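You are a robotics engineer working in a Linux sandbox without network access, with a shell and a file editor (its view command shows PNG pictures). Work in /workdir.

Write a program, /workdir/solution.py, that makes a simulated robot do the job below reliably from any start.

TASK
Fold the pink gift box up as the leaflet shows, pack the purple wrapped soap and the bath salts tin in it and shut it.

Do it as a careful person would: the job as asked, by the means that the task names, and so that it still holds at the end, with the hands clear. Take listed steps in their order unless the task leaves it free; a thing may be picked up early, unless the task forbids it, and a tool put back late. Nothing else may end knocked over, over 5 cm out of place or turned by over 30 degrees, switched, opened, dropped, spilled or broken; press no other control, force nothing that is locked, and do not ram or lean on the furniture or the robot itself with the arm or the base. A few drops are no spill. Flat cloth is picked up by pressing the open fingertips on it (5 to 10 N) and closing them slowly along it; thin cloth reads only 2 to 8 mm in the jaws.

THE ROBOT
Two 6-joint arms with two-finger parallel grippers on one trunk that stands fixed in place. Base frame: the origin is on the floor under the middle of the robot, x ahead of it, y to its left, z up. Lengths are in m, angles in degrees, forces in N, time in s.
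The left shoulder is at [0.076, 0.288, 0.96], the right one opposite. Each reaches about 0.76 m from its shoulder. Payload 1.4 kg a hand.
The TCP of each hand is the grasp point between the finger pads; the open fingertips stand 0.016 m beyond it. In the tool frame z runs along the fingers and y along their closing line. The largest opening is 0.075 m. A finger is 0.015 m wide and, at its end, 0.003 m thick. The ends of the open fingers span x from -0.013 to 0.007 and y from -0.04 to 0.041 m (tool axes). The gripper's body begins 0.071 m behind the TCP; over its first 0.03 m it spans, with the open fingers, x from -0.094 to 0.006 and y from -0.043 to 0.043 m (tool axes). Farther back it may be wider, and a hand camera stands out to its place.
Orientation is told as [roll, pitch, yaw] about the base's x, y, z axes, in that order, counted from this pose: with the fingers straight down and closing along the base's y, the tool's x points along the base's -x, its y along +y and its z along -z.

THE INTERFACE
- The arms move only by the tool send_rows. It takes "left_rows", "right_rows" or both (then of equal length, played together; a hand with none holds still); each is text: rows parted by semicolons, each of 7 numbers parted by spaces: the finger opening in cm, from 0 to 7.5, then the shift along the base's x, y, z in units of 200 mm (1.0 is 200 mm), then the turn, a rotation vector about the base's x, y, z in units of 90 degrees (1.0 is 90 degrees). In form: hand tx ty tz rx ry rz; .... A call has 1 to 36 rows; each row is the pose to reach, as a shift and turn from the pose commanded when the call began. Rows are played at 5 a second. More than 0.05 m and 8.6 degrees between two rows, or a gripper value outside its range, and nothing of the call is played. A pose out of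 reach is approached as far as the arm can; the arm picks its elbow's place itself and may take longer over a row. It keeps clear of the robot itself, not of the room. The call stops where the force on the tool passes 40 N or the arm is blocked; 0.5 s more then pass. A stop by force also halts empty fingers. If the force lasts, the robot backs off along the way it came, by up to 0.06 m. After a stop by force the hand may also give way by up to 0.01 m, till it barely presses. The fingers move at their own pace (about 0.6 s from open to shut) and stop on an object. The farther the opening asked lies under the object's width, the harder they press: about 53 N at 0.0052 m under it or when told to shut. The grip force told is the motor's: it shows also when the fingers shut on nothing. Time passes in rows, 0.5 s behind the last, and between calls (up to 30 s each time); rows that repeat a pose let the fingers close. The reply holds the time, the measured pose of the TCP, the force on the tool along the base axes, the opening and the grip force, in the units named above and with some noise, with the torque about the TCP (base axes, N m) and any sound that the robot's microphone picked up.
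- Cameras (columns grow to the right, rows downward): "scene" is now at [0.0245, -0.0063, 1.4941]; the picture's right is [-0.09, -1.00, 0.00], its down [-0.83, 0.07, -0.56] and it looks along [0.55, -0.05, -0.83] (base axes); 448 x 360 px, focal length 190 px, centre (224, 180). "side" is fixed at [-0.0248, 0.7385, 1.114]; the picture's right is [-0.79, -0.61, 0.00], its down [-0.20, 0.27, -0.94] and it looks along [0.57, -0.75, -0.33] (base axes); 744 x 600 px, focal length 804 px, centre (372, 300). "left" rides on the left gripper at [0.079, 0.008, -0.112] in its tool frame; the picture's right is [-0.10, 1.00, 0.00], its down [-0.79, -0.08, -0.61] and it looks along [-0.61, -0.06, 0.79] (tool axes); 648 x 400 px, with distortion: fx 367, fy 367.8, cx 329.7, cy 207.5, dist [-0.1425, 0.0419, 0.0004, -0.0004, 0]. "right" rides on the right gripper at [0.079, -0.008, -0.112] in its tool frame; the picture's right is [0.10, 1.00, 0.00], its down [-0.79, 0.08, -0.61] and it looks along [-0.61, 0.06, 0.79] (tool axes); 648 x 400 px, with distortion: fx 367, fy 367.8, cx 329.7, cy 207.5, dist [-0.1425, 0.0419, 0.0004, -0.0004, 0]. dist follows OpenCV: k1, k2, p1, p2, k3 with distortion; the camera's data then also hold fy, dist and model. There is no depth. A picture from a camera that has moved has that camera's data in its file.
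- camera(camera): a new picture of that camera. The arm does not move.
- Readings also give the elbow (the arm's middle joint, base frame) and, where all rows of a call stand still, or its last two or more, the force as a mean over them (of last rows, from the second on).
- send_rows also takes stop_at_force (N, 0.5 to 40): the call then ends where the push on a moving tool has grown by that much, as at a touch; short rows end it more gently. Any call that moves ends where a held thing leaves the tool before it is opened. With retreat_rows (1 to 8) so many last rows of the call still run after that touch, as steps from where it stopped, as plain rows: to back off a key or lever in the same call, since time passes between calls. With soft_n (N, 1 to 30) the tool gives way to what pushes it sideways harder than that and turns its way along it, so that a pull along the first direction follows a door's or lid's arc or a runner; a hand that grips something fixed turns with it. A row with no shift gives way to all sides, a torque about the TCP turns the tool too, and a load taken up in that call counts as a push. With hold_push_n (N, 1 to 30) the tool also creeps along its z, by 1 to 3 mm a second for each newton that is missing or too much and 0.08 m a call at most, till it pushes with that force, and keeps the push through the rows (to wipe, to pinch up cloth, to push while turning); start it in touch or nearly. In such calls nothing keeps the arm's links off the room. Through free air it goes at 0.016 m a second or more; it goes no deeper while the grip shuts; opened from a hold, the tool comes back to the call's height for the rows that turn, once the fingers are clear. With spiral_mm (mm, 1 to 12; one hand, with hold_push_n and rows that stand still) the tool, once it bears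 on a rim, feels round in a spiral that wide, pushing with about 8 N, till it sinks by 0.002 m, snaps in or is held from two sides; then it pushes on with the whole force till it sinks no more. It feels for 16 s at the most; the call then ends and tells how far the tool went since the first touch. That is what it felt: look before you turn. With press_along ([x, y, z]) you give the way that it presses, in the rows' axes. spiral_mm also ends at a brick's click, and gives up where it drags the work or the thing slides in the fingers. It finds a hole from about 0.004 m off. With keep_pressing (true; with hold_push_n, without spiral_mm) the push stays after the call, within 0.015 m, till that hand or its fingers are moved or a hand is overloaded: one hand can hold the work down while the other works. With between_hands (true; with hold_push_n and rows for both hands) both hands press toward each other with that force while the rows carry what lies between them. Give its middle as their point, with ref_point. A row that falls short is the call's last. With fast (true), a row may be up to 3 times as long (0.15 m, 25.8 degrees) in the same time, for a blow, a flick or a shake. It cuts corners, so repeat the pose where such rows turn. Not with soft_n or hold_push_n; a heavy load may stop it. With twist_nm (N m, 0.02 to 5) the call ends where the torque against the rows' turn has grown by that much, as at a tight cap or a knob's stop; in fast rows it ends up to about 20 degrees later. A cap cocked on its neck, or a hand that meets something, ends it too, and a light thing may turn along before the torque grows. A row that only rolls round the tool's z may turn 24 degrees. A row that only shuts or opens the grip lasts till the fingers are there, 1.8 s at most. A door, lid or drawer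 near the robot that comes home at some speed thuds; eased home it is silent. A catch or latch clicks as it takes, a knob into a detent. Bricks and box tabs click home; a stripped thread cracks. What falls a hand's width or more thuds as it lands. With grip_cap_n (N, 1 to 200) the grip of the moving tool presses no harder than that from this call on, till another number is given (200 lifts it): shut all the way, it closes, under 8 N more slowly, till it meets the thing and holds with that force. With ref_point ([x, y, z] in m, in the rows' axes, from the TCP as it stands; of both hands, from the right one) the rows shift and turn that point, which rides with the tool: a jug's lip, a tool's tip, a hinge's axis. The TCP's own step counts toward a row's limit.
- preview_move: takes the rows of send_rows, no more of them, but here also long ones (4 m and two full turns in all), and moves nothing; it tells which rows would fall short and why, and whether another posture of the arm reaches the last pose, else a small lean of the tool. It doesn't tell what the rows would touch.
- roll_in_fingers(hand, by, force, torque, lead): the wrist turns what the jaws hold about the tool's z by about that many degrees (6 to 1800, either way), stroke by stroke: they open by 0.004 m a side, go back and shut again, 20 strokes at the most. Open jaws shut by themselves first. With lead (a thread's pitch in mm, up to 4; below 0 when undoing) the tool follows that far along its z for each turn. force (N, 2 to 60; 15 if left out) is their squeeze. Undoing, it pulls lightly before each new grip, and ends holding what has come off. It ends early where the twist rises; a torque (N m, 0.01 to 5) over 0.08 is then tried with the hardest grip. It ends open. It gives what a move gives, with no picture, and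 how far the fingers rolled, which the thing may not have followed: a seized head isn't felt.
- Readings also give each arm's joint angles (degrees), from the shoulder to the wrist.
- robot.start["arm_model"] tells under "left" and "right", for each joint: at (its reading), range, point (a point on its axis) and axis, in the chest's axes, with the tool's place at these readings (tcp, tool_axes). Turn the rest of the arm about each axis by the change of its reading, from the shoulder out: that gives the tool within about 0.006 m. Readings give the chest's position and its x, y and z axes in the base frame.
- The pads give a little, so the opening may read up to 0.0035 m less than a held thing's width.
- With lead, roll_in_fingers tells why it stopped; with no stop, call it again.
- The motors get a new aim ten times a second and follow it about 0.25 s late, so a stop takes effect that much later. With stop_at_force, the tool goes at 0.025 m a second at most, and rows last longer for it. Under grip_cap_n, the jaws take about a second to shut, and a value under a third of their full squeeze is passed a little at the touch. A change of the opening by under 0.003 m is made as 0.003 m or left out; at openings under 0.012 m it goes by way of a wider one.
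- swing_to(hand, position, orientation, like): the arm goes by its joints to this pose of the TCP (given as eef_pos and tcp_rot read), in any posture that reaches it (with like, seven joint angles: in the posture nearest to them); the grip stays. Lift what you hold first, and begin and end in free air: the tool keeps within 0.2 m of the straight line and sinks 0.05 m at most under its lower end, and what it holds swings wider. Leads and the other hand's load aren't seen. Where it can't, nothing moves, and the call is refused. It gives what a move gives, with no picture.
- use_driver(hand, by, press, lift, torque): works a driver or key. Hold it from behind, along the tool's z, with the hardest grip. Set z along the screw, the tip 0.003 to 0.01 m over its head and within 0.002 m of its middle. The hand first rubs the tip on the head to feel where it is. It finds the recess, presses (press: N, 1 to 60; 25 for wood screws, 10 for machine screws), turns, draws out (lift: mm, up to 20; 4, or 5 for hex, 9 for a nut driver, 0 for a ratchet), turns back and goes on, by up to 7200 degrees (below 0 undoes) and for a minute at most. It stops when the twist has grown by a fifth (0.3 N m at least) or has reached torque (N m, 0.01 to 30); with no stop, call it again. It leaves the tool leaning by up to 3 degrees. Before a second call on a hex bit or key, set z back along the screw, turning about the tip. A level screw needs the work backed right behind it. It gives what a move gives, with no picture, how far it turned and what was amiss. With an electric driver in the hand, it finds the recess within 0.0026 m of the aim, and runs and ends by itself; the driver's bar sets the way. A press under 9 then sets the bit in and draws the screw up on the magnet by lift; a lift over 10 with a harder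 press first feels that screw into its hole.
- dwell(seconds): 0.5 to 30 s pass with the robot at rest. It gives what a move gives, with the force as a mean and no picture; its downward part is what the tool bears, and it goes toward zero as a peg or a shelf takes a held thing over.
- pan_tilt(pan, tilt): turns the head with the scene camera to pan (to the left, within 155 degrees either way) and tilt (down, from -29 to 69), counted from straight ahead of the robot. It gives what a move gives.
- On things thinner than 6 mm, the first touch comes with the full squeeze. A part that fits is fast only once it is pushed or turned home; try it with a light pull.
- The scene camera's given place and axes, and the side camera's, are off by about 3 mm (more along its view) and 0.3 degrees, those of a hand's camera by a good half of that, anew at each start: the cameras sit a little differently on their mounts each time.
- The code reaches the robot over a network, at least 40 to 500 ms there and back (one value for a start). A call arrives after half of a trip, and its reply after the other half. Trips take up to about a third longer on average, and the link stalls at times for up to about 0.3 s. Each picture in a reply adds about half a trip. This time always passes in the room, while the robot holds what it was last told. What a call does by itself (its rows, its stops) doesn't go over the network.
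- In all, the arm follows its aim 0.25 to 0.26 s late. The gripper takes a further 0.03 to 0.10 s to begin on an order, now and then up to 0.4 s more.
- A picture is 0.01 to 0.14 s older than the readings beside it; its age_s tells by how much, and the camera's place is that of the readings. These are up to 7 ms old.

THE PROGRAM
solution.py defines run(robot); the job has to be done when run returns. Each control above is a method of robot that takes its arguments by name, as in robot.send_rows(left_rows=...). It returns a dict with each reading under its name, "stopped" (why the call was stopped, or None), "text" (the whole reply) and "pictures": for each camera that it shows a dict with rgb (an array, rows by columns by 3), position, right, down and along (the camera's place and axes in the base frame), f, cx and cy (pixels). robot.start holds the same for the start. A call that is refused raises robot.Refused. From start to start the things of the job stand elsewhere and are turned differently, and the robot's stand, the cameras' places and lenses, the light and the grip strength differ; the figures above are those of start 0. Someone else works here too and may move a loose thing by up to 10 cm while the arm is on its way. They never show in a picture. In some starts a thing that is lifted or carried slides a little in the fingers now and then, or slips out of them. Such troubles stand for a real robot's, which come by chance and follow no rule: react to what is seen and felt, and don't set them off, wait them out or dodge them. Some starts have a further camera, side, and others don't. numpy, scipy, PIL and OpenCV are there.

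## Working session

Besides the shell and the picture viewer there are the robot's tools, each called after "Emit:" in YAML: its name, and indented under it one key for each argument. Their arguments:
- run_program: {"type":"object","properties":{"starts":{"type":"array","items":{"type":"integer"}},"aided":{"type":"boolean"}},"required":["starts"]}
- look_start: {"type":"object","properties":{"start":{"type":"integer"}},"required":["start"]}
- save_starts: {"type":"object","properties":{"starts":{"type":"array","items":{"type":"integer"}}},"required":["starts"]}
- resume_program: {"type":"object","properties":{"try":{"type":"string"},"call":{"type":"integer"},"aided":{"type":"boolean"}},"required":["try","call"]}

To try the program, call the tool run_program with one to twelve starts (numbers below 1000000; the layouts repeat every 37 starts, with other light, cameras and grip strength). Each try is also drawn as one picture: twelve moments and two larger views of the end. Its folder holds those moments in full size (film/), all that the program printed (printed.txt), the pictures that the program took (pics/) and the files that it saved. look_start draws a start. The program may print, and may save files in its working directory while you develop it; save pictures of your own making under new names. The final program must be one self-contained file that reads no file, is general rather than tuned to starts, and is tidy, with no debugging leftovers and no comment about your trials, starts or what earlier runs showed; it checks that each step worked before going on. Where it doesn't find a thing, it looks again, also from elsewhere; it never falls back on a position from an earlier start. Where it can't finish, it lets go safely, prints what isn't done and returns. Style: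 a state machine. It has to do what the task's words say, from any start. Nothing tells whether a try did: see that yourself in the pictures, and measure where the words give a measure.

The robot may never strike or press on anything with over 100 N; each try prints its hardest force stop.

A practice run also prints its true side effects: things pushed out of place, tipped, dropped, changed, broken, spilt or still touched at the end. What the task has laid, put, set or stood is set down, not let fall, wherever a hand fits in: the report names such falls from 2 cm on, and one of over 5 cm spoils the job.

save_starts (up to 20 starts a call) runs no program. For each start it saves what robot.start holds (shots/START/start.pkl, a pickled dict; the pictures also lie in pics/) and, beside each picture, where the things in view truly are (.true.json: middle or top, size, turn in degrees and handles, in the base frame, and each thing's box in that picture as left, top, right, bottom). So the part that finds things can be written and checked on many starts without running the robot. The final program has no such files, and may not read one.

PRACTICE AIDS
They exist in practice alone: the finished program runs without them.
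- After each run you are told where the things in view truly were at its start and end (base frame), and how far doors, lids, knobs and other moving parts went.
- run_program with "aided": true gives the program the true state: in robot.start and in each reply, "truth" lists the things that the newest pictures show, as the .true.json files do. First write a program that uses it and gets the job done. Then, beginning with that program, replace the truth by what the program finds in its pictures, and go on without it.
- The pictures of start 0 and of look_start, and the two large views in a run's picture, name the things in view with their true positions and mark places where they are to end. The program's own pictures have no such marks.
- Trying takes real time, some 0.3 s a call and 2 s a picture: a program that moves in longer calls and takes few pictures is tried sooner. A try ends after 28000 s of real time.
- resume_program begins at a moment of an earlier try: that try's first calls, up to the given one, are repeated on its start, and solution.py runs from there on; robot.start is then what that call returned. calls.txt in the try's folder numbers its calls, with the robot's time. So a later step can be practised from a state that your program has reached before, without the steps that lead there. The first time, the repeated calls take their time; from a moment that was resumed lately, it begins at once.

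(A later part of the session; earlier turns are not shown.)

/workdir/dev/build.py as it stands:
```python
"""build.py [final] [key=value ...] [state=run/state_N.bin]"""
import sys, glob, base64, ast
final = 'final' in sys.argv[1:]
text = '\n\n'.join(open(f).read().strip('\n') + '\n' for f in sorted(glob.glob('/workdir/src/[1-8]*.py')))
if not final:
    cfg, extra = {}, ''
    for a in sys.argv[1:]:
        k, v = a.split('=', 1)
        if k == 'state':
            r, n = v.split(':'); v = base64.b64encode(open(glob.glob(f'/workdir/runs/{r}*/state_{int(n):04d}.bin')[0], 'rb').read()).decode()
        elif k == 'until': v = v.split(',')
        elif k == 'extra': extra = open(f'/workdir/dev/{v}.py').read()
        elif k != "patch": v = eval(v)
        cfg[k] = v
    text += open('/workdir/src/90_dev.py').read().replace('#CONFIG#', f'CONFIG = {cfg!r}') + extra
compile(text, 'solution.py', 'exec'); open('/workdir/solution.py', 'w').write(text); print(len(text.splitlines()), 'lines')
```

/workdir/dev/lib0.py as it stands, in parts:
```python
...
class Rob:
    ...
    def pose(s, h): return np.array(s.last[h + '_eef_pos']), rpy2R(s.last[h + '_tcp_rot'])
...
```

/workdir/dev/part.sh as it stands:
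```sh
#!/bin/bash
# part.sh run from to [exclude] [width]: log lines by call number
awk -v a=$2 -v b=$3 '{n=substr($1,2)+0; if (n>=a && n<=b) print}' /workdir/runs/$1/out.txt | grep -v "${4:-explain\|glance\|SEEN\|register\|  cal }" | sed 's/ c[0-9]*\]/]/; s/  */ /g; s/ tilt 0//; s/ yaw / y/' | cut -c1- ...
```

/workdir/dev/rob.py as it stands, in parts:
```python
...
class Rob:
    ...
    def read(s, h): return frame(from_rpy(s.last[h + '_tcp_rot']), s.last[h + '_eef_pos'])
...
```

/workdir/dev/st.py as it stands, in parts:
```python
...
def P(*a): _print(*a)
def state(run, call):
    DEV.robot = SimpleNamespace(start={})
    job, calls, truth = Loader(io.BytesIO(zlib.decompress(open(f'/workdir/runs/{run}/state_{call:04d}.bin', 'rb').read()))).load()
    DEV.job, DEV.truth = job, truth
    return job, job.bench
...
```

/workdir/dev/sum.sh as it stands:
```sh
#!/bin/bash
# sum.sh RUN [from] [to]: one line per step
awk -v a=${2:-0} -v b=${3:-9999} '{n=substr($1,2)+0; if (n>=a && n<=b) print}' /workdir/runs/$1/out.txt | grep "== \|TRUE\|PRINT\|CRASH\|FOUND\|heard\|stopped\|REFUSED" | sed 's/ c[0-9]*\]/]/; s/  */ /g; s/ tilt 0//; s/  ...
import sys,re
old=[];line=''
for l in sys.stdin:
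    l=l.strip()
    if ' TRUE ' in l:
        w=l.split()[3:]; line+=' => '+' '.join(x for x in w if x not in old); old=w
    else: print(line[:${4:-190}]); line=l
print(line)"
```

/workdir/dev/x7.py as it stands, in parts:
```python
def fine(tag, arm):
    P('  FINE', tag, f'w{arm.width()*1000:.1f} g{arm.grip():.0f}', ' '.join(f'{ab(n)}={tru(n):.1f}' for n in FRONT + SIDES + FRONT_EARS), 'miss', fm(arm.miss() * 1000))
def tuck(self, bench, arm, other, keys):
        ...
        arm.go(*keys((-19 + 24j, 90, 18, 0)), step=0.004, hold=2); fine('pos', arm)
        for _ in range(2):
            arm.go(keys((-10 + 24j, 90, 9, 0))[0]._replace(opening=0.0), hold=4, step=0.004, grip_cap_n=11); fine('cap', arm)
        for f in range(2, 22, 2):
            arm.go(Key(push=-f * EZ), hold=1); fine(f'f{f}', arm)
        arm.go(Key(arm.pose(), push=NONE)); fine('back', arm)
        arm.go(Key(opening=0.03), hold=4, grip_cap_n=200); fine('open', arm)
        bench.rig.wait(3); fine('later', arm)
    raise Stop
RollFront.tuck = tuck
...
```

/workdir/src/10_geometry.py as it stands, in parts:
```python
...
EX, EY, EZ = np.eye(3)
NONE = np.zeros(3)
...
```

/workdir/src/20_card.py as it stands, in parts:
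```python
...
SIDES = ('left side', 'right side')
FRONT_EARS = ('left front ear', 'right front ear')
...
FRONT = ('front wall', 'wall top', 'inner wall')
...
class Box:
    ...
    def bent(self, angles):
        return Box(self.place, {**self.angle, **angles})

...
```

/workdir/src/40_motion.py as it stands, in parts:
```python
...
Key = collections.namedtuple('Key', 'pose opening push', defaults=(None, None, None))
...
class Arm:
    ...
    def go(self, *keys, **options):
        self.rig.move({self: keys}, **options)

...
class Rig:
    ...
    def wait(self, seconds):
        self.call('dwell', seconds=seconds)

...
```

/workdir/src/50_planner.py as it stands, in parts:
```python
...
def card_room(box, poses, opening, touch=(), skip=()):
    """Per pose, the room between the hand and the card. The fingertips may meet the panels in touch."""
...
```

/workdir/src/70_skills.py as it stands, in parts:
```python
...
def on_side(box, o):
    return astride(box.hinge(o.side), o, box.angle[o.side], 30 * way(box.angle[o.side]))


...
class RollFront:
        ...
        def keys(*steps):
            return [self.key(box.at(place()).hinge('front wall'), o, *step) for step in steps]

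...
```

Emit:
resume_program:
  try: "090_start15"
  call: 276
  aided: true

```text
start 15: the program ran to its end; ended at 942 s after 38 calls; force stops 0; side effects: wj gift left side is still touched; picture: runs/094_start15/film.png
truly, at the start (base frame, m): pink gift box middle [0.486, 0.102, 0.721], turned 145.0 degrees; purple wrapped soap middle [0.555, -0.261, 0.734], turned -93.0 degrees; pink gift box inside top [0.485, 0.101, 0.723], turned 145.0 degrees; bath salts tin middle [0.47, -0.25, 0.734], turned -97.0 degrees; pink gift box lid flap middle [0.325, -0.123, 0.721], turned to 0.0 degrees (shut 90.0, open 0.0); pink gift box left lid wing middle [0.452, -0.11, 0.721], turned to 0.0 degrees (shut 90.0, open 0.0); pink gift box lid middle [0.376, -0.052, 0.721], turned to -0.0 degrees (shut 90.0, open 0.0); black soap tray middle [0.513, -0.256, 0.724], turned -97.0 degrees; pink gift box right lid wing middle [0.296, 0.001, 0.721], turned to 0.0 degrees (shut 90.0, open 0.0); pink gift box right front ear middle [0.455, 0.244, 0.721], turned to -0.0 degrees (shut 90.0, open 0.0); pink gift box left back ear middle [0.517, -0.039, 0.721], turned to 0.0 degrees (shut 90.0, open 0.0); pink gift box back wall middle [0.429, 0.023, 0.721], turned to -0.0 degrees (shut 90.0, open 0.0); pink gift box right side middle [0.398, 0.164, 0.721], turned to -0.0 degrees (shut 90.0, open 0.0); pink gift box right back ear middle [0.342, 0.085, 0.721], turned to 0.0 degrees (shut 90.0, open 0.0); pink gift box inner wall middle [0.575, 0.228, 0.721], turned to -0.0 degrees (shut 90.0, open 0.0); pink gift box wall top middle [0.559, 0.205, 0.721], turned to -0.0 degrees (shut 90.0, open 0.0)
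truly, at the end (base frame, m): pink gift box middle [0.429, 0.104, 0.722], turned -11.0 degrees; purple wrapped soap middle [0.555, -0.261, 0.734], turned -93.0 degrees; pink gift box inside top [0.429, 0.105, 0.723], turned -11.0 degrees; bath salts tin middle [0.47, -0.25, 0.734], turned -97.0 degrees; pink gift box front wall middle [0.415, 0.033, 0.747], turned to 89.6 degrees (shut 90.0, open 0.0); pink gift box inner wall middle [0.416, 0.04, 0.749], turned to 103.9 degrees (shut 90.0, open 0.0); pink gift box wall top middle [0.415, 0.036, 0.773], turned to 75.0 degrees (shut 90.0, open 0.0); pink gift box left side middle [0.348, 0.119, 0.747], turned to 88.5 degrees (shut 90.0, open 0.0); pink gift box left front ear middle [0.364, 0.047, 0.748], turned to 89.6 degrees (shut 90.0, open 0.0); pink gift box left back ear middle [0.389, 0.182, 0.748], turned to 88.0 degrees (shut 90.0, open 0.0); pink gift box right front ear middle [0.467, 0.026, 0.748], turned to 89.6 degrees (shut 90.0, open 0.0); pink gift box right side middle [0.509, 0.088, 0.747], turned to 88.5 degrees (shut 90.0, open 0.0); pink gift box back wall middle [0.447, 0.199, 0.721], turned to -0.0 degrees (shut 90.0, open 0.0); pink gift box right back ear middle [0.495, 0.162, 0.748], turned to 86.6 degrees (shut 90.0, open 0.0); pink gift box left lid wing middle [0.371, 0.311, 0.722], turned to 0.8 degrees (shut 90.0, open 0.0); pink gift box lid middle [0.465, 0.289, 0.722], turned to 0.0 degrees (shut 90.0, open 0.0)
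truly, parts that move: pink gift box lid flap turns from 90 (shut) to 0 (open) degrees: 0 at the start, 0 to 0 on the way, -0 at the end; pink gift box left lid wing turns from 90 (shut) to 0 (open) degrees: 0 at the start, 0 to 0.8 on the way, 0.8 at the end; pink gift box lid turns from 90 (shut) to 0 (open) degrees: -0 at the start, -0.4 to 0.2 on the way, 0 at the end; pink gift box right lid wing turns from 90 (shut) to 0 (open) degrees: 0 at the start, 0 to 0.1 on the way, 0.1 at the end; pink gift box right front ear turns from 90 (shut) to 0 (open) degrees: -0 at the start, -1 to 111.7 on the way, 89.6 at the end; pink gift box left back ear turns from 90 (shut) to 0 (open) degrees: 0 at the start, -1.3 to 155.5 on the way, 88 at the end; pink gift box back wall turns from 90 (shut) to 0 (open) degrees: -0 at the start, -0.7 to 9.7 on the way, -0 at the end; pink gift box right side turns from 90 (shut) to 0 (open) degrees: -0 at the start, -0 to 134.7 on the way, 88.5 at the end
```

```bash
cd /workdir; r=$(ls -t runs | head -1); echo $r; grep "FINE\|heard\|CRASH\|stopped" runs/$r/out.txt | cut -d' ' -f1,4- | cut -c1-150
```

```text
094_start15
[296   FINE begin w37.5 g0 fw=88.4 wt=94.6 iw=51.8 ls=89.5 rs=89.7 lfe=89.5 rfe=89.5 miss -3,-1,10
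[297   stopped: stopped in row 3 (right hand): the held thing left the tool; the commanded pose is now the
[298   FINE pos w24.8 g2 fw=88.5 wt=74.5 iw=87.7 ls=90.7 rs=88.2 lfe=89.5 rfe=89.5 miss 1,5,10
[299   FINE pos w16.5 g8 fw=89.1 wt=74.1 iw=97.1 ls=91.5 rs=88.3 lfe=89.6 rfe=89.5 miss 0,4,6
[300   FINE cap w12.5 g8 fw=89.6 wt=69.9 iw=105.5 ls=91.2 rs=88.2 lfe=89.6 rfe=89.6 miss -1,2,5
[301   FINE cap w10.3 g7 fw=89.9 wt=69.4 iw=109.0 ls=91.3 rs=88.3 lfe=89.6 rfe=89.9 miss -1,2,5
[302   FINE f2 w10.0 g7 fw=89.9 wt=69.4 iw=109.1 ls=91.2 rs=88.3 lfe=89.6 rfe=89.8 miss 0,3,6
[303   FINE f4 w10.0 g7 fw=89.9 wt=69.4 iw=109.1 ls=91.2 rs=88.3 lfe=89.6 rfe=89.7 miss 0,3,6
[304   FINE f6 w8.8 g26 fw=89.9 wt=73.1 iw=107.2 ls=91.3 rs=88.5 lfe=89.6 rfe=89.6 miss 0,3,7
[305   FINE f8 w8.8 g26 fw=89.9 wt=73.4 iw=106.9 ls=91.2 rs=88.5 lfe=89.6 rfe=89.6 miss 0,2,9
[306   FINE f10 w8.8 g26 fw=89.9 wt=73.6 iw=106.7 ls=90.8 rs=88.5 lfe=89.6 rfe=89.6 miss 0,2,11
[307   FINE f12 w8.8 g26 fw=89.9 wt=73.6 iw=106.7 ls=88.7 rs=88.5 lfe=89.6 rfe=89.6 miss -1,3,14
[308   FINE f14 w8.8 g26 fw=89.9 wt=73.6 iw=106.6 ls=88.5 rs=88.5 lfe=89.6 rfe=89.6 miss 0,3,15
[309   FINE f16 w8.8 g26 fw=89.9 wt=73.8 iw=106.4 ls=88.5 rs=88.5 lfe=89.6 rfe=89.6 miss 0,3,15
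[310   FINE f18 w8.8 g26 fw=90.0 wt=73.9 iw=106.4 ls=88.5 rs=88.5 lfe=89.6 rfe=89.6 miss 0,3,15
[311   FINE f20 w8.8 g26 fw=90.0 wt=73.9 iw=106.3 ls=88.5 rs=88.5 lfe=89.6 rfe=89.6 miss 0,3,16
[312   FINE back w8.8 g26 fw=90.0 wt=73.9 iw=106.3 ls=88.5 rs=88.5 lfe=89.6 rfe=89.6 miss -1,-1,-2
[313   FINE open w29.7 g0 fw=89.7 wt=74.5 iw=104.4 ls=88.5 rs=88.5 lfe=89.6 rfe=89.6 miss 0,1,0
[314   FINE later w29.7 g0 fw=89.6 wt=75.0 iw=103.9 ls=88.5 rs=88.5 lfe=89.6 rfe=89.6 miss 0,1,0
```

```bash
cd /workdir; python3 - <<'E'
s=open('dev/x7.py').read()
s=s.replace("    raise Stop", '''    if V == 5:
        arm.go(*keys((-10 + 20j, 90, 7, 0)), step=0.004); fine('pos', arm)
        arm.go(Key(opening=0.0), hold=4); fine('shut', arm)
        arm.go(Key(push=-20 * EZ), hold=1); fine('push', arm)
        for cap in (24, 16, 12, 8, 5):
            arm.go(Key(), hold=3, grip_cap_n=cap); fine(f'cap{cap}', arm)
        arm.go(Key(arm.pose(), push=NONE)); fine('back', arm)
        arm.go(Key(opening=0.03), hold=4, grip_cap_n=200); fine('open', arm)
        bench.rig.wait(3); fine('later', arm)
    raise Stop''', 1)
open('dev/x7.py','w').write(s)
E
python3 dev/build.py moves=2 time=300 state=090_start15:276 extra=x7 v=5; cat > dev/fine.sh <<'E'
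cd /workdir; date; r=$(ls -t runs | head -1); echo $r; grep "FINE\|heard\|CRASH\|stopped\|PRINT" runs/$r/out.txt | cut -d' ' -f1,4- | cut -c1-150
E
```

```text
2479 lines
```

Emit:
resume_program:
  try: "090_start15"
  call: 276
  aided: true

```text
start 15: the program ran to its end; ended at 938 s after 31 calls; force stops 0; side effects: wj gift is still touched; wj gift left side is still touched; picture: runs/095_start15/film.png
truly, at the start (base frame, m): pink gift box middle [0.486, 0.102, 0.721], turned 145.0 degrees; purple wrapped soap middle [0.555, -0.261, 0.734], turned -93.0 degrees; pink gift box inside top [0.485, 0.101, 0.723], turned 145.0 degrees; bath salts tin middle [0.47, -0.25, 0.734], turned -97.0 degrees; pink gift box lid flap middle [0.325, -0.123, 0.721], turned to 0.0 degrees (shut 90.0, open 0.0); pink gift box left lid wing middle [0.452, -0.11, 0.721], turned to 0.0 degrees (shut 90.0, open 0.0); pink gift box lid middle [0.376, -0.052, 0.721], turned to -0.0 degrees (shut 90.0, open 0.0); black soap tray middle [0.513, -0.256, 0.724], turned -97.0 degrees; pink gift box right lid wing middle [0.296, 0.001, 0.721], turned to 0.0 degrees (shut 90.0, open 0.0); pink gift box right front ear middle [0.455, 0.244, 0.721], turned to -0.0 degrees (shut 90.0, open 0.0); pink gift box left back ear middle [0.517, -0.039, 0.721], turned to 0.0 degrees (shut 90.0, open 0.0); pink gift box back wall middle [0.429, 0.023, 0.721], turned to -0.0 degrees (shut 90.0, open 0.0); pink gift box right side middle [0.398, 0.164, 0.721], turned to -0.0 degrees (shut 90.0, open 0.0); pink gift box right back ear middle [0.342, 0.085, 0.721], turned to 0.0 degrees (shut 90.0, open 0.0); pink gift box inner wall middle [0.575, 0.228, 0.721],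 turned to -0.0 degrees (shut 90.0, open 0.0); pink gift box wall top middle [0.559, 0.205, 0.721], turned to -0.0 degrees (shut 90.0, open 0.0)
truly, at the end (base frame, m): pink gift box middle [0.425, 0.106, 0.721], turned -11.0 degrees; purple wrapped soap middle [0.555, -0.261, 0.734], turned -93.0 degrees; pink gift box inside top [0.426, 0.108, 0.723], turned -11.0 degrees; bath salts tin middle [0.47, -0.25, 0.734], turned -97.0 degrees; pink gift box front wall middle [0.412, 0.036, 0.747], turned to 89.6 degrees (shut 90.0, open 0.0); pink gift box inner wall middle [0.413, 0.043, 0.749], turned to 103.7 degrees (shut 90.0, open 0.0); pink gift box wall top middle [0.412, 0.039, 0.773], turned to 75.2 degrees (shut 90.0, open 0.0); pink gift box left side middle [0.345, 0.121, 0.747], turned to 89.4 degrees (shut 90.0, open 0.0); pink gift box left back ear middle [0.386, 0.184, 0.747], turned to 88.0 degrees (shut 90.0, open 0.0); pink gift box left front ear middle [0.361, 0.049, 0.747], turned to 89.6 degrees (shut 90.0, open 0.0); pink gift box right front ear middle [0.464, 0.029, 0.748], turned to 89.6 degrees (shut 90.0, open 0.0); pink gift box back wall middle [0.444, 0.202, 0.722], turned to 0.0 degrees (shut 90.0, open 0.0); pink gift box right side middle [0.506, 0.091, 0.747], turned to 88.5 degrees (shut 90.0, open 0.0); pink gift box right back ear middle [0.491, 0.165, 0.748], turned to 86.6 degrees (shut 90.0, open 0.0); pink gift box left lid wing middle [0.367, 0.313, 0.722], turned to 0.2 degrees (shut 90.0, open 0.0); pink gift box lid middle [0.461, 0.292, 0.722], turned to -0.0 degrees (shut 90.0, open 0.0)
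truly, parts that move: pink gift box lid flap turns from 90 (shut) to 0 (open) degrees: 0 at the start, 0 to 0 on the way, 0 at the end; pink gift box left lid wing turns from 90 (shut) to 0 (open) degrees: 0 at the start, 0 to 0.2 on the way, 0.2 at the end; pink gift box lid turns from 90 (shut) to 0 (open) degrees: -0 at the start, -0 to -0 on the way, -0 at the end; pink gift box right lid wing turns from 90 (shut) to 0 (open) degrees: 0 at the start, 0 to 0.1 on the way, 0.1 at the end; pink gift box right front ear turns from 90 (shut) to 0 (open) degrees: -0 at the start, -0 to 107.7 on the way, 89.6 at the end; pink gift box left back ear turns from 90 (shut) to 0 (open) degrees: 0 at the start, 0 to 88 on the way, 88 at the end; pink gift box back wall turns from 90 (shut) to 0 (open) degrees: -0 at the start, -0 to 9.4 on the way, 0 at the end; pink gift box right side turns from 90 (shut) to 0 (open) degrees: -0 at the start, -0 to 90 on the way, 88.5 at the end
```

```bash
bash /workdir/dev/fine.sh
```

```text
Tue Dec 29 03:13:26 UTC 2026
095_start15
[296   FINE begin w38.2 g1 fw=89.8 wt=96.0 iw=50.4 ls=89.8 rs=89.9 lfe=89.6 rfe=89.6 miss -2,-1,11
[297   FINE pos w9.0 g16 fw=89.9 wt=72.0 iw=108.2 ls=89.8 rs=88.4 lfe=89.6 rfe=89.6 miss 0,3,13
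[298   FINE shut w9.0 g16 fw=89.9 wt=72.1 iw=108.0 ls=89.9 rs=88.4 lfe=89.6 rfe=89.6 miss 0,4,13
[299   FINE push w8.5 g57 fw=90.0 wt=72.1 iw=108.1 ls=89.4 rs=88.4 lfe=89.6 rfe=89.6 miss 0,5,17
[300   FINE cap24 w8.8 g25 fw=90.0 wt=72.2 iw=108.0 ls=89.4 rs=88.4 lfe=89.6 rfe=89.6 miss 0,5,17
[301   FINE cap16 w9.0 g18 fw=89.9 wt=72.6 iw=107.6 ls=89.4 rs=88.4 lfe=89.6 rfe=89.6 miss 0,5,17
[302   FINE cap12 w9.0 g12 fw=89.9 wt=72.7 iw=107.5 ls=89.4 rs=88.4 lfe=89.6 rfe=89.6 miss 0,5,17
[303   FINE cap8 w9.0 g12 fw=89.9 wt=72.7 iw=107.5 ls=89.4 rs=88.4 lfe=89.6 rfe=89.6 miss 0,5,17
[304   FINE cap5 w9.0 g6 fw=89.9 wt=72.7 iw=107.5 ls=89.4 rs=88.4 lfe=89.6 rfe=89.6 miss 0,5,17
[305   FINE back w9.2 g6 fw=89.9 wt=72.9 iw=107.3 ls=89.4 rs=88.5 lfe=89.6 rfe=89.6 miss -1,-1,-2
[306   FINE open w30.0 g0 fw=89.7 wt=74.5 iw=104.4 ls=89.4 rs=88.5 lfe=89.6 rfe=89.6 miss 1,5,-2
[307   FINE later w30.0 g0 fw=89.6 wt=75.2 iw=103.7 ls=89.4 rs=88.5 lfe=89.6 rfe=89.6 miss 1,5,-2
```

```bash
cd /workdir; cat src/50_planner.py; sed -n '/^def hand_parts/,/^$/p;/^HAND/,/^$/p' src/15_arm.py; cat dev/st.py
```

```text
# ---------------------------------------------------------------- planning
# "Room" is a clearance on a common scale: 1 where it is ample, 0 where none is left.

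def shortfall(room):
    """What it costs to have only this much room."""
    return np.where(room > 0, np.maximum(1 - room, 0) ** 2 + 0.03 * np.maximum(2.5 - room, 0), np.inf)


def card_room(box, poses, opening, touch=(), skip=()):
    """Per pose, the room between the hand and the card. The fingertips may meet the panels in touch."""
    def need(z, touched):
        return np.where(touched, np.interp(z, (-0.06, -0.015, 0), (0.005, -0.002, -0.008)), np.interp(z, (-0.06, 0), (0.007, 0.002)))

    keep, touched = (np.isin(RIM.panel, [PANELS.index(name) for name in names]) for names in (set(PANELS) - set(skip), touch))
    local = (box.rim[keep] - poses[:, None, :3, 3]) @ poses[:, :3, :3]
    spare = (hand_distance(local, opening) - HALF_CARD * MM - need(local[..., 2], touched[keep])).min(1)
    hand = np.vstack(hand_parts(round(opening, 3)))
    points = apply(poses, hand)
    for name in {'base', 'back wall', 'lid', 'front wall', *SIDES} - set(skip):
        spare = np.minimum(spare, (box.block(name).distance(points) - need(hand[:, 2], name in touch)).min(1))
    return spare / 0.006


class Ways:
    """The ways in which a hand might do its part, cheapest first.

    trace gives an option's tool poses, one for each of boxes. It also sets the option's cost, and may set its support
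    (one or two points that must have the table under them), its void (two that must not) and the hand that it is for.
    press is a force (N) that the hand should be able to exert.
    """

    def __init__(self, options, trace, boxes, opening, touch=(), skip=(), ignore=(), press=NONE):
        poses, room = np.array([trace(option) for option in options]), np.full(len(options), 9.0)
        for k, box in enumerate(boxes):
            left = room > 0
            if box and left.any():
                room[left] = np.minimum(room[left], card_room(box, poses[left, k], opening, touch, skip))
        cost = shortfall(room) + np.array([option.cost for option in options])
        order = np.argsort(cost)[:np.isfinite(cost).sum()]
        self.options, self.poses, self.cost = [options[i] for i in order], poses[order], cost[order]
        self.opening, self.ignore, self.press = opening, ignore, press
        self.hands = np.array([getattr(option, 'hand', '') for option in self.options])
        self.support, self.void = (np.reshape([np.broadcast_to(getattr(option, name, anywhere), (2, 3)) for option in self.options], (-1, 2, 3))
                                   for name, anywhere in (('support', 2 * EX), ('void', -2 * EX)))


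class Shape:
    """An arm in one posture, as an obstacle to the other."""

    def __init__(self, arm, joints, opening):
        (points,), radii = arm.chain.body(joints, round(opening, 3))
        self.hand, self.centres, self.radii = cKDTree(points[radii == 0]), points[radii > 0], radii[radii > 0]

    def room(self, arm, joints, opening):
        points, radii = arm.chain.body(joints, round(opening, 3))
        to_arm = (np.linalg.norm(points[:, :, None] - self.centres, axis=-1) - self.radii).min(-1)
        return ((np.minimum(self.hand.query(points, distance_upper_bound=0.15)[0], to_arm) - radii).min(1) - 0.014) / 0.02


class Planner:
    """Knows the furniture. Picks the ways to work, the places for the box and the paths through free air."""
    CORE = patch((-0.04, 0.04), (-0.03, 0.085))

    def __init__(self, rig, table, leaflet, tray):
        self.arms, self.random = rig.arms, np.random.default_rng(0)
        self.edge, self.table = table, Block(table, (0, -2, -0.06), (2, 2, 0))
        slope = leaflet @ frame(turn(EY * np.arctan2(LEAFLET.back, LEAFLET.height)))
        self.things = {'leaflet': Block(slope, (0, -LEAFLET.width / 2, -0.1),
                                        (0.2, LEAFLET.width / 2, np.hypot(LEAFLET.back, LEAFLET.height))),
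                       'tray': Block(tray, (*-TRAY / 2, 0), (*TRAY / 2, 0.026))}

    def inland(self, points):
        return apply(inv(self.edge), points)[..., 0]

    def clearance(self, arm, joints, opening, touching=True, ignore=()):
        """Per posture, the room between an arm and the robot and the furniture. Touching fingers may meet the table."""
        points, radii = arm.chain.body(joints, round(opening, 3))
        fingers = np.r_[np.vstack(hand_parts(round(opening, 3)))[:, 2] > -0.045, np.zeros((radii > 0).sum(), bool)]
        from_column = np.linalg.norm(points[:, :-6, :2] - arm.chain.point[0, :2], axis=-1) - radii[:-6]
        rooms = [(from_column - 0.1) / 0.03, (self.table.distance(points) - radii - 0.003 + fingers * touching) / 0.012]
        rooms += [(block.distance(points) - radii - 0.005) / 0.02
                  for block in (TRUNK, SHELF, *(self.things[name] for name in self.things if name not in ignore))]
        return np.min([room.min(1) for room in rooms], 0)

    def picks(self, ways, arm, moved):
        """The best of the ways for one arm, were the box moved by this much."""
        footing = np.minimum(self.inland(apply(moved, ways.support)) - 0.008, -0.004 - self.inland(apply(moved, ways.void))).min(1) / 0.008
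        left = np.flatnonzero((footing > 0) & (ways.hands != OTHER[arm.hand]))
        if not len(left):
            return []
        poses = moved @ ways.poses[left]
        joints, ease = (v.reshape(*poses.shape[:2], -1) for v in arm.chain.ease(poses.reshape(-1, 4, 4)))
        room = np.where(np.abs(np.diff(joints, axis=1)).max((1, 2), initial=0) < 1.8, ease.min((1, 2)), -1)
        cost = ways.cost[left] + shortfall(footing[left] + 0.2)
        order = np.argsort(cost + shortfall(room))[:min((room > 0).sum(), 24)]
        if not len(order):
            return []
        clear = self.clearance(arm, joints[order].reshape(-1, 6), ways.opening, True, ways.ignore).reshape(len(order), -1)
        cost = cost[order] + shortfall(np.minimum(room[order], clear.min(1)))
        if ways.press.any():
            far = arm.chain.yields(joints[order].reshape(-1, 6), moved[:3, :3] @ ways.press, TIP)[1].reshape(len(order), -1)
            cost += 0.6 * np.maximum(far[:, 1:].mean(1) / MOST_LEAD - 0.7, 0)
        return [SimpleNamespace(**{**vars(ways.options[left[i]]), 'cost': c}, arm=arm, poses=poses[i], joints=joints[i])
                for c, i in sorted(zip(cost, order)) if np.isfinite(c)]

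    def best(self, roles, moved=np.eye(4), bound=np.inf):
        """Cost and picks for a worker alone, or for a worker and a holder that keep clear of each other."""
        best = bound, None
        for hand, arm in self.arms.items():
            workers = self.picks(roles[0], arm, moved)
            if not workers or workers[0].cost >= best[0]:
                continue
            if len(roles) == 1:
                best = workers[0].cost, workers[:1]
                continue
            for holder in self.picks(roles[1], self.arms[OTHER[hand]], moved):
                rivals = [worker for worker in workers[:10] if worker.cost + holder.cost < best[0]]
                if rivals:
                    room = Shape(holder.arm, holder.joints[-1], roles[1].opening).room(
                        arm, np.concatenate([worker.joints for worker in rivals]), roles[0].opening)
                    cost = shortfall(room.reshape(len(rivals), -1).min(1)) + [holder.cost + worker.cost for worker in rivals]
                    if cost.min() < best[0]:
                        best = cost.min(), [rivals[cost.argmin()], holder]
        return best if best[1] else (np.inf, None)

    def stations(self, box):
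        """A grid of moves of the box, the cell that leaves it be, and how much room it has in each cell."""
        x, y, yaw = *box.place[:2, 3], heading(box.place)
        dx, dy = np.arange(-15, 16) * 0.02, np.arange(-14, 15) * 0.04
        dx = dx[(dx == 0) | (np.abs(self.inland(box.place[:3, 3]) + dx - 0.15) < 0.14)]
        dy = dy[(dy == 0) | (np.abs(y + dy - 0.08) < 0.28)]
        moves = np.array([[[lying(x + a, y + b, yaw + c) @ inv(box.place) for c in range(0, 360, 15)] for b in dy] for a in dx])
        here, flat = (np.abs(dx).argmin(), np.abs(dy).argmin(), 0), moves.reshape(-1, 4, 4)
        points = apply(flat, box.rim[::2])
        room = np.min([block.distance(points).min(1) for block in (TRUNK, SHELF, *self.things.values())], 0) / 0.02 - 0.3
        room = np.minimum(room, self.inland(apply(flat @ box.place, self.CORE)).min(1) / 0.01).reshape(moves.shape[:3])
        return moves, here, np.where(room >= min(room[here], 0), np.maximum(room, 0.05), -1)

    def carries(self, grips, moves, here, fit):
        """Per cell, the cost of getting the box there; and a function that gives the first leg of that way."""
        cells, links, turning = np.arange(fit.size).reshape(fit.shape), [], any(o.side for o in grips.options)
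        free, holds = np.flatnonzero(fit > 0), list(itertools.product(self.arms.values(), range(len(grips.options))))
        steps = [d for d in itertools.product((-1, 0, 1), repeat=3) if d > (0, 0, 0) and (turning or not d[2])]
        nearby = [np.roll(np.pad(cells, [(1, 1), (1, 1), (0, 0)], constant_values=-1), d, (0, 1, 2))[1:-1, 1:-1].ravel() for d in steps]
        for n, (arm, i) in enumerate(holds, 1):
            joints, room, moved = np.zeros((fit.size + 1, 6)), np.full(fit.size + 1, -1.0), moves.reshape(-1, 4, 4)[free]
            joints[free], room[free] = arm.chain.ease(moved @ grips.poses[i, -1])
            room[free] = np.where(self.inland(apply(moved, grips.support[i])).min(1) > 0.01, room[free], -1)
            near = np.flatnonzero(room > 0.3)
            if len(near):
                room[near] = np.minimum(room[near], self.clearance(arm, joints[near], grips.opening))
            near = np.flatnonzero(room > 0.3)
            links.append((near, near + n * fit.size, 0.06 + (grips.cost[i] + shortfall(room[near])) / 6))
            for d, others in zip(steps, nearby):
                a = near[(room[others[near]] > 0.3) & (np.abs(joints[near] - joints[others[near]]).max(1) < 0.6)]
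                tight = shortfall(np.minimum(fit.flat[a], fit.flat[others[a]]))
                links.append((a + n * fit.size, others[a] + n * fit.size, 0.006 * np.linalg.norm(d) + 0.1 * tight))
        size = fit.size * (len(holds) + 1)
        starts, ends, lengths = map(np.concatenate, zip(*links or [(free[:0],) * 3]))
        cost, before = dijkstra(coo_matrix((lengths, (starts, ends)), (size, size)), False, cells[here], True)

        def first_leg(cell):
            nodes = [cell]
            while before[nodes[0]] >= 0:
                nodes.insert(0, before[nodes[0]])
            leg = list(itertools.takewhile(lambda node: node >= fit.size, nodes[1:]))
            arm, i = holds[leg[0] // fit.size - 1]
            return SimpleNamespace(**vars(grips.options[i]), arm=arm, moves=[moves.reshape(-1, 4, 4)[node % fit.size] for node in leg])

        return cost[:fit.size], first_leg

    def station(self, box, plans, grips, bound):
        """The first leg toward a place where the plans, with the way there, cost less than bound; or None."""
        moves, here, fit = self.stations(box)
        way_there, first_leg = self.carries(grips, moves, here, fit)
        way_there = np.where(way_there > 0, way_there + 0.3 * shortfall(fit.ravel()), np.inf)
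        floor, best = [sum(ways.cost.min(initial=9) for ways in roles) + 0.05 for roles in plans], None
        for cell in np.argsort(way_there):
            total = way_there[cell] + sum(floor)
            if total + 0.15 >= bound:
                break
            for roles, least in zip(plans, floor):
                if total < bound:
                    total += self.best(roles, moves.reshape(-1, 4, 4)[cell], bound - total + least)[0] - least
            if total < bound:
                bound, best = total, cell
        return None if best is None else first_leg(best)

    def free_room(self, arm, joints, opening, box):
        """Per posture, the room of an arm that should touch nothing."""
        poses, other = arm.chain.poses(joints), self.arms[OTHER[arm.hand]]
        solved, room = arm.chain.ease(poses)
        room = np.where(np.abs(solved - joints).max(1) < 0.01, room + 0.5, -1)
        if arm.load is not None:
            load = apply(poses, arm.load)
            room = np.minimum(room, np.min([box.block(name).distance(load).min(1) for name in PANELS], 0) / 0.008)
        return np.min([room, self.clearance(arm, joints, opening, False), card_room(box, poses, opening) / 2.5,
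                       Shape(other, other.goal, other.opening).room(arm, joints, opening)], 0)

    def path(self, arm, pose, opening, box):
        """Postures along a way through free air to a pose."""
        start, (end, home) = arm.goal, arm.chain.solve([pose, HOME[arm.hand]])[0]

        def routes():
            yield ()
            for a, b in ((0.035, 0), (0.04, 0.04), (0.08, 0.08), (0.02, 0.1), (0.1, 0.02), (0.14, 0.14)):
                yield arm.chain.solve([raised(arm.aim(), a), raised(pose, b)])[0]
            for _ in range(120):
                via = start + np.sort(self.random.random(2))[:, None] * (end - start)
                via[:, :5] += (home - via)[:, :5] * self.random.uniform(0, 0.8)
                yield via + self.random.normal((0, -0.15, -0.1, 0, 0, 0), 0.15, (2, 6))

        need, best = min(1, self.free_room(arm, np.array([start, end]), opening, box).min() - 0.05), (-np.inf, None)
        for via in routes():
            path = np.concatenate([np.linspace(a, b, int(np.abs(b - a) @ [10, 10, 10, 5, 5, 4]) + 3)[1:]
                                   for a, b in zip([start, *via], [*via, end])])
            best = max(best, (self.free_room(arm, path, opening, box).min(), path), key=lambda pair: pair[0])
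            if best[0] >= need:
                break
        if best[0] < min(need - 0.4, 0):
            raise Setback(f'no clear way for the {arm.hand} arm')
        return best[1]
def hand_parts(opening):
    """Points on the two fingers, the gripper's body, its motor and its camera, in the tool frame."""
    finger = np.array([(x, y, z) for z, x0, x1, thick in FINGER[1:]
                       for x in np.linspace(x0, x1, 2 + int((x1 - x0) / 0.022))
                       for y in (opening / 2, min(opening / 2 + thick, 0.05))])
    body = [(x, y, z) for x in (-94, -69, -44, -19, 6) for y in (-44, -22, 0, 22, 44) for z in (-71, -92)]
    motor = [(-44 + 30 * d.real, 30 * d.imag, z) for d in way(np.arange(8) * 45) for z in (-120, -150, -175, -197)]
    camera = [(82 + x, y, -122 + z) for x, z in ((-20, 0), (20, 0), (0, 20), (0, -20)) for y in (-22, 22)]
    camera += [(x, 0, -126) for x in (0, 20, 40)]
    return finger, finger * [1, -1, 1], np.array(body) * MM, np.array(motor) * MM, np.array(camera) * MM

"""helpers: load a saved state with the current sources"""
import glob, sys, os
text = '\n\n'.join(open(f).read() for f in sorted(glob.glob('/workdir/src/[1-9]*.py')))
exec(compile(text, 'all', 'exec'))
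np.set_printoptions(precision=2, suppress=True, linewidth=200)
def P(*a): _print(*a)
def state(run, call):
    DEV.robot = SimpleNamespace(start={})
    job, calls, truth = Loader(io.BytesIO(zlib.decompress(open(f'/workdir/runs/{run}/state_{call:04d}.bin', 'rb').read()))).load()
    DEV.job, DEV.truth = job, truth
    return job, job.bench
CONFIG['save'] = 0
```

```bash
cd /workdir; ls runs/090_start22 | grep -v "^my_\|^v_\|^state"; dev/part.sh 090_start22 293 330 '' 150 | cut -d' ' -f1,3- | tail -28; sed -n '250,253p' runs/090_start22/calls.txt | cut -c1-300
```

```text
calls.txt
film.png
out.txt
printed.txt
solution.py
[293 do:808 r miss -34,42,-3 w49 p 0,0,-2 F 3,-6,0 392,198,722 wt=44 iw=9
[294 do:805 r miss -29,39,-14 w36 p 0,0,-12 F 5,-7,18 392,197,722 wt=46 iw=6
[295 do:808 r miss -34,43,1 w49 p 0,0,-2 F 2,-8,1 392,199,722 y=37.0 wt=48 iw=5
[296 do:805 r miss -27,39,-13 w36 p 0,0,-16 F 4,-8,18 fw=70 wt=47
[297 do:808 r miss -32,45,0 w49 p 0,0,-2 F 4,-7,1 391,200,722 y=36.0 fw=71 wt=49 iw=4 ls=67
[298 do:805 r miss -26,40,-13 w36 p 0,0,-20 F 3,-8,18 fw=70
[299 do:808 r miss -32,47,1 w49 p 0,0,-2 F 3,-8,0 391,201,722 fw=71 wt=50
[300 do:810 r miss -21,27,-15 w6 p 0,0,-4 F 0,-9,11 391,197,722 y=38.0 fw=70 wt=47 iw=6
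[301 do:811 r miss -20,24,-12 w0 F 2,-3,7 fw=73 wt=48 iw=10 lfe=82
[302 drag:714 r miss -20,23,-12 w0 F 1,-4,6 
[303 drag:715 r miss -18,29,-1 w0 p 0,0,-26 F 3,-6,14 391,196,722 fw=74 wt=49 ls=68 lfe=84
[304 drag:716 r miss 0,11,3 w0 F 0,-1,0 391,195,722 y=39.0 fw=76 wt=50 lfe=86
[305 let_:482 r miss -9,23,0 w30 F 3,-2,0 391,196,722 y=38.0
[306 let_:483 r miss -6,8,1 w30 F 4,3,-1 392,193,721 y=40.0 fw=75 wt=49 lfe=84
[307 let_:482 l miss 3,0,4 w22 F 1,0,0 355,247,722 y=30.0 fw=40 wt=27 iw=3 rs=78 rfe=72 lfe=66
[308 let_:483 l miss 1,0,0 w22 F 0,0,-1 355,246,722
[315 TRUE 355,246,722 y30.0 fw=40 wt=27 iw=3 rs=78 rfe=72 rbe=87 ls=68 lfe=66 lbe=88
[315 == CARRY for roll the front wall in left side=right side flip=1 tilt=20.00 y=0.00 cost=0.10 -> 409,94,721 y-15.1 fw=
[319 take:476 l miss 2,2,1 w28 F -1,-1,1 
[320 sett:797 l miss 3,1,3 w28 F -2,0,1 
[321 take:478 l miss 4,0,3 w2 F -2,-1,1 354,246,722 fw=39
[322 do:520 l miss 1,0,0 w2 F -4,2,1 415,87,722 y=-15.0 fw=34 rfe=70
[323 let_:482 l miss 1,0,1 w22 F -3,0,1 rfe=69
[324 let_:483 l miss -36,10,9 w22 F 0,1,0 422,86,722 y=-14.0 rs=71 rfe=65
[327 TRUE 422,86,722 y-14.0 fw=34 wt=27 iw=3 rs=71 rfe=65 rbe=87 ls=68 lfe=66 lbe=88
[327 == WORK roll the front wall in right flip=1 tilt=0 y=0 cost=0.02 | left side=left side flip=1 tilt=-40.00 y=-20.00 cost=0.26
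250 779.9 s send_rows
251 783.4 s send_rows
252 784.9 s send_rows
253 786.4 s send_rows
```

```bash
cd /workdir; grep -n "^FINGER" -A3 src/15_arm.py; sed -n '/^def hand_distance/,/^$/p' src/15_arm.py; cat > /tmp/a.py <<'E'
exec(open('dev/st.py').read())
job,b=state('090_start22',237)
box=b.box
for flip in (1,-1):
  for tilt,y in ((0,20),(20,20),(40,20),(20,0),(40,0)):
    o=SimpleNamespace(side='right side',flip=flip,tilt=tilt,y=y)
    out=[]
    for fr in ((70,9,8),(69,30,14),(71,49,4),(90,10,5),(90,35,12),(90,60,15),(90,90,0)):
        s=box.bent({**dict.fromkeys(SIDES+FRONT_EARS,89),**dict(zip(FRONT,fr))})
        out.append(card_room(s,on_side(s,o)[None],0.003,SIDES)[0])
    P(flip,tilt,y,np.array(out))
E
python3 /tmp/a.py
```

```text
5:FINGER = np.array([(-71, -94, 8, 29), (-65, -90, 8, 27), (-52, -60, 8, 23), (-40, -38, 8, 19), (-30, -28, 7.5, 16),
6-                   (-20, -20, 7, 13), (-10, -15, 6.5, 10), (0, -11, 6, 7), (8, -8, 5.5, 5), (16, -5, 5, 3)]) * MM
7-TRUNK = Block(np.eye(4), (-0.2, -0.15, 0.3), (0.125, 0.15, 1.5))
8-SHELF = Block(np.eye(4), (-0.12, -0.42, 0.79), (0.168, 0.42, 0.86))
def hand_distance(points, opening):
    """Roughly how far points in the tool frame lie outside the hand."""
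    x, y, z = points[..., 0], np.abs(points[..., 1]), points[..., 2]
    x0, x1, thick = (np.interp(z, FINGER[:, 0], column) for column in FINGER.T[1:])
    fingers = [(x0 - x) * np.interp(z, (-0.05, -0.02), (0.5, 0.9)), x - x1, opening / 2 - y,
               y - np.minimum(opening / 2 + thick, 0.05), z - 0.016, -0.075 - z]
    body = [np.abs(x + 0.044) - 0.05, y - 0.044, np.abs(z + 0.083) - 0.012]
    motor = [np.hypot(x + 0.044, y) - 0.03, np.abs(z + 0.145) - 0.052]
    camera = [np.abs(x - 0.082) - 0.02, y - 0.022, np.abs(z + 0.122) - 0.02]
    return functools.reduce(np.minimum, [functools.reduce(np.maximum, part) for part in (fingers, body, motor, camera)])

1 0 20 [0.99 0.99 0.99 0.99 0.99 0.99 0.99]
1 20 20 [0.55 0.55 0.55 0.55 0.55 0.55 0.55]
1 40 20 [-1.5 -1.5 -1.5 -1.5 -1.5 -1.5 -1.5]
1 20 0 [0.58 0.58 0.58 0.58 0.58 0.58 0.58]
1 40 0 [-1.62 -1.62 -1.62 -1.62 -1.62 -1.62 -1.62]
-1 0 20 [ 0.99  0.86  0.74 -1.29 -0.58  0.99  0.99]
-1 20 20 [0.71 0.71 0.71 0.71 0.71 0.71 0.71]
-1 40 20 [0.33 0.33 0.33 0.33 0.33 0.33 0.33]
-1 20 0 [0.74 0.74 0.74 0.74 0.74 0.74 0.74]
-1 40 0 [0.24 0.24 0.24 0.24 0.24 0.24 0.24]
```

```bash
cd /workdir; dev/sum.sh 090_start28 0 9999 150 | tail -22; for k in 21 26; do echo == $k; dev/sum.sh 090_start$k 270 9999 170 | grep -v "not to be seen" | head -12; done
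```

```text
 => 495,133,721 y169.0
[22 t54] == CARRY for left side left roll=240 lean=0 c0 -> 436,336,721 y168.5 => 458,269,722 y174.0
[33 t88]  left side left f1 t0 y=12 d2.80 m28 c0.94 => 457,269,722
[44 t122]  left side left f1 t0 y=12 d2.80 m28 c0.93 => 456,269,722
[57 t162]  left side left f1 t0 y=-12 d2.80 m28 c0.94 => 456,270,722
[71 t200]  left side left f1 t0 y=12 d2.80 m28 c0.93 => 455,270,722 ls=3
[82 t232]  left side left f1 t0 y=12 d2.80 m28 c0.95 => 453,270,722 y175.0 ls=4
[94 t268]  left side left f1 t0 y=12 d2.80 m28 c0.96 => 449,270,722 ls=8
[107 t306]  left side left f1 t0 y=12 d2.80 m36 c0.97 => 446,270,722 ls=9
[118 t338]  left side left f1 t0 y=12 d2.80 m36 c0.97 => 441,271,722 y176.0 ls=10
[130 t374]  left side left f1 t0 y=12 d2.80 m36 c0.96 => 435,271,722 y177.0 ls=11
[144 t418]  left side left f-1 t0 y=-12 d2.80 m36 c0.93 => 427,271,722
[155 t446]  left side left f-1 t0 y=-12 d2.80 m36 c0.90 => 420,271,722 ls=12
[165 t473]  left side left f-1 t0 y=-12 d2.80 m36 c0.89 => 409,271,722 ls=13
[177 t502] == CARRY for right side left roll=270 lean=0 c0 -> 446,272,721 y176.8 ls => 436,272,722 y176.0
[186 t530]  right side left f-1 t0 y=-36 d8 m28 c0.19 => 437,271,722 rs=23
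[197 t556]  right side left f1 t0 y=-12 d0 m36 c0.37 => 442,270,722 y175.0 rs=34
[208 t585]  right side left f1 t0 y=-12 d0 m28 c0.40 => y176.0 rs=67
[225 t629]  right side left f1 t0 y=-12 d0 m20 c0.08 => rs=78
[235 t667] == give_up
[236 t673] PRINT Not done: left side and all that follows.
== 21
 => 363,82,722 y-14.0 rs=77 rfe=62 rbe=86 ls=73 lfe=56 lbe=88
[276 t773] == CARRY for roll the front wall in left right side f1 t0 y=0 c0 -> 404,128,721 y-14.0 rs => 390,122,722 y-13.0 rs=78
[288 t810]  roll the front wall in right f1 t0 y=0 c0.02 | left left side f1 t-40 y=-20 c0.28
[308 t861] PRINT Setback: SABOTAGE
[319 t901] stopped: stopped in row 14 (left hand): the held thing left the tool; the commanded pose is now the
[326 t936] PRINT Setback: the box is lost
[342 t1040] PRINT Setback: the box is lost
[355 t1088] PRINT Not done: roll the front wall in and all that follows.
== 26
 => 432,110,722 y29.0 rs=74 rfe=62 rbe=88 ls=77 lfe=63 lbe=88
[279 t800]  roll the front wall in right f1 t-30 y=-30 c0.73 | left right side f-1 t20 y=20 c0.10
[297 t842] PRINT Setback: SABOTAGE
[312 t918] PRINT Setback: the box is lost
[332 t1039] PRINT Setback: the box is lost
[341 t1076] PRINT Not done: roll the front wall in and all that follows.
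```

```bash
cd /workdir; dev/part.sh 090_start28 22 70 'explain\|register\|  cal ' 170 | cut -d' ' -f1,3- | head -46; dev/part.sh 090_start21 306 320 'register\|  cal ' 190 | cut -d' ' -f1,3-; dev/part.sh 090_start26 296 305 'register\|  cal ' 190 | cut -d' ' -f1,3-
```

```text
[22 SEEN 496,136,721 y168.5 
[22 TRUE 495,133,721 y169.0 
[22 == CARRY for fold the left side left roll=240 lean=0 cost=0.00 -> 436,336,721 y168.5 
[25 glance n 71/88 share 0.81 score 5793 missed [] view [ 0.8 -0.5 -0.1 -0.1 -0.1 -0.3] box 0,0
[26 do:525 l miss -1,-2,0 w74 F 0,0,2 495,133,721 y=169.0 t=0
[27 do:526 l miss 2,-1,-1 w74 p 0,0,-9 F -4,2,11 
[28 do:528 l miss -1,0,0 w74 p -1,3,-9 F 4,-3,8 458,269,721 y=174.0
[29 do:531 l miss 0,1,0 w74 F -1,0,-1 458,269,722
[33 SEEN 456,273,721 y173.7 
[33 TRUE 458,269,722 y174.0 
[33 == WORK fold the left side left flip=1 tilt=0 y=12 dip=2.80 most=28 behind=12.80 cost=0.94
[35 glance n 51/60 share 0.85 score 4673 missed [] view [-0.3 -1. -0.3 -0.2 0.1 0.1] box 0,1
[36 pin_:629 l miss 0,-1,1 w74 F 1,0,0 
[37 pin_:632 l miss 1,-3,1 w74 p -4,0,-23 F 0,0,21 
[37 down a= 0.1 lean -2.6 w 73.9 g 0.1 pin -17,15,1 out 57,14,-3 card 3,-5,1 F 0,0,21 cmd 87
[38 pin_:639 l miss 0,-3,0 w74 p -4,0,-23 F 7,-1,16 458,269,721
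[39 sque:646 l miss 1,-4,1 w62 p -4,0,-23 F 2,-1,17 457,269,721
[39 seize a= -0.0 lean -1.9 w 62.2 g 6.3 pin -15,15,1 out 47,14,-1 card 2,-5,0 F 2,-1,17 cmd 72
[40 sque:646 l miss 4,-3,2 w54 p -4,0,-23 F 3,0,10 
[40 top 37 a= 0.0 lean 26.9 w 54.0 g 0.2 pin -13,15,1 out 35,14,26 card 2,-5,0 F 3,0,10 cmd 70
[42 do:670 l miss -1,0,1 w74 F 5,0,-2 457,269,722
[44 SEEN 455,271,721 y174.0 
[44 TRUE 457,269,722 y174.0 
[44 == WORK fold the left side left flip=1 tilt=0 y=12 dip=2.80 most=28 behind=12.82 cost=0.93
[47 glance n 42/59 share 0.71 score 4669 missed [] view [ 0.3 -1.3 -0. -0.3 -0. 0.2] box 0,1
[48 pin_:629 l miss 4,0,5 w74 F -5,0,2 
[49 sett:797 l miss 2,1,4 w74 F 6,1,-1 
[50 pin_:632 l miss 2,-1,0 w74 p -4,0,-23 F -4,-1,20 
[50 down a= 0.0 lean -3.2 w 73.9 g 0.0 pin -18,13,2 out 56,13,-3 card 2,-3,1 F -4,-1,20 cmd 86
[51 pin_:639 l miss 0,-1,0 w74 p -4,0,-23 F 7,0,16 457,269,721
[52 sque:646 l miss 1,-2,0 w66 p -4,0,-23 F 5,0,15 
[52 seize a= 0.0 lean -1.9 w 66.2 g 7.2 pin -18,13,1 out 48,13,-1 card 2,-3,0 F 5,0,15 cmd 72
[53 sque:646 l miss 5,-2,2 w55 p -4,0,-23 F 3,0,10 456,269,721
[53 top 38 a= 0.0 lean 27.1 w 55.4 g 0.0 pin -16,13,2 out 33,13,27 card 1,-3,0 F 3,1,10 cmd 70
[55 do:670 l miss -1,0,1 w72 F 4,-1,-2 456,269,722
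[57 SEEN 457,273,721 y173.7 
[57 TRUE 456,269,722 y174.0 
[57 == WORK fold the left side left flip=1 tilt=0 y=-12 dip=2.80 most=28 behind=12.81 cost=0.94
[60 glance n 49/62 share 0.79 score 4648 missed [] view [ 1.5 -1.5 0.1 -0.3 0. -0.1] box -1,1
[61 pin_:629 l miss -4,-2,-5 w74 F -2,0,1 
[62 sett:797 l miss 3,1,4 w74 F 0,1,1 
[63 pin_:632 l miss 3,-1,-1 w74 p -4,0,-23 F -5,0,21 
[63 down a= 0.0 lean -3.4 w 73.7 g 0.1 pin -19,-11,2 out 55,-12,-2 card 1,-5,1 F -5,0,21 cmd 86
[64 pin_:639 l miss 0,-2,0 w74 p -4,0,-23 F 6,0,17 456,269,721
[65 pin_:639 l miss 0,-2,0 w74 p -4,0,-23 F 6,0,16 
[66 sque:646 l miss 0,-2,0 w65 p -4,0,-23 F 4,0,17 456,270,721
[306 do:805 r miss -3,3,6 w52 p 0,0,-5 F 1,1,6 iw=24
[307 do:805 r miss -5,-5,15 w45 p 0,0,-5 F 0,1,4 wt=97 iw=37
[308 do:805 r miss -6,-2,15 w37 p 0,0,-5 F 4,3,5 382,126,721 y=-13.0 fw=88 wt=96 iw=51
[308 PRINT Setback: SABOTAGE
[309 rele:201 l miss 8,-4,-4 w17 F 2,0,-2 380,126,721 y=-12.0 iw=50
[310 rele:203 l miss 11,-4,-4 w17 F 0,0,-2 
[311 rele:201 r miss -3,-3,0 w52 F -4,-3,3 381,121,721 fw=85 wt=83 iw=37 rs=89 rfe=89 ls=89 lfe=89
[312 rele:203 r miss 3,4,13 w52 F -1,-1,-2 382,114,787 y=-14.0 t=9 fw=84 wt=78 iw=40
[314 explain 1 n 12/54 share 0.22 score 4276 missed ['rbe', 'rw', 'lfe'] | 386,160,722 y-30.4 fw=3 wt=27 iw=30 rs=72 rfe=75 rbe=88 ls=66 lfe=51 lbe=88
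[316 explain 2 n 12/181 share 0.07 score 3729 missed ['fw', 'rs', 'rfe', 'rbe', 'rw', 'ls', 'lfe', 'lbe'] | 392,131,722 y-14.4 fw=35 wt=-10 iw=79 rs=74 rfe=93 rbe=88 ls=67 lfe=57 lbe=8
[318 explain 3 n 8/203 share 0.04 score 6740 missed ['fw', 'wt', 'iw', 'flap', 'rs', 'rbe', 'rw', 'ls', 'lfe'] | 432,169,722 y-33.1 fw=62 wt=34 iw=22 rs=77 rfe=84 rbe=88 ls=67 lfe=63 l
[319 stopped: stopped in row 14 (left hand): the held thing left the tool; the commanded pose is now the
[296 do:805 r miss 7,-1,8 w44 p 0,0,-5 F 1,1,4 431,115,722 y=29.0 wt=84 iw=51 rs=89 ls=89 lfe=93
[297 do:805 r miss 8,0,8 w37 p 0,0,-5 F -1,1,3 y=28.0 wt=88 iw=60 lfe=91
[297 PRINT Setback: SABOTAGE
[298 rele:201 l miss 2,-4,1 w17 F 1,0,1 431,114,722 y=29.0 fw=88 wt=90 iw=59 lfe=90
[299 rele:203 l miss 1,-1,2 w17 F -2,0,-1 431,113,721 wt=89
[300 rele:201 r miss 3,-1,2 w52 F 0,1,2 432,108,721 fw=85 wt=78 iw=48 rfe=89 lfe=89
[301 rele:203 r miss 2,3,3 w52 F -1,-1,-2 419,93,798 t=5 fw=84 wt=71 iw=51 rs=88 ls=88
[302 explain 1 n 21/125 share 0.17 score 1668 missed ['base', 'bw', 'rw', 'ls'] | 472,153,721 y19.5 fw=34 wt=84 iw=39 rs=100 rfe=64 rbe=87 ls=97 lfe=56 lbe=88
[304 explain 2 n 35/195 share 0.18 score 4360 missed ['iw', 'bw', 'flap', 'rfe', 'rw', 'ls'] | 386,149,722 y31.0 fw=20 wt=30 iw=27 rs=71 rfe=61 rbe=87 ls=97 lfe=68 lbe=88
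```

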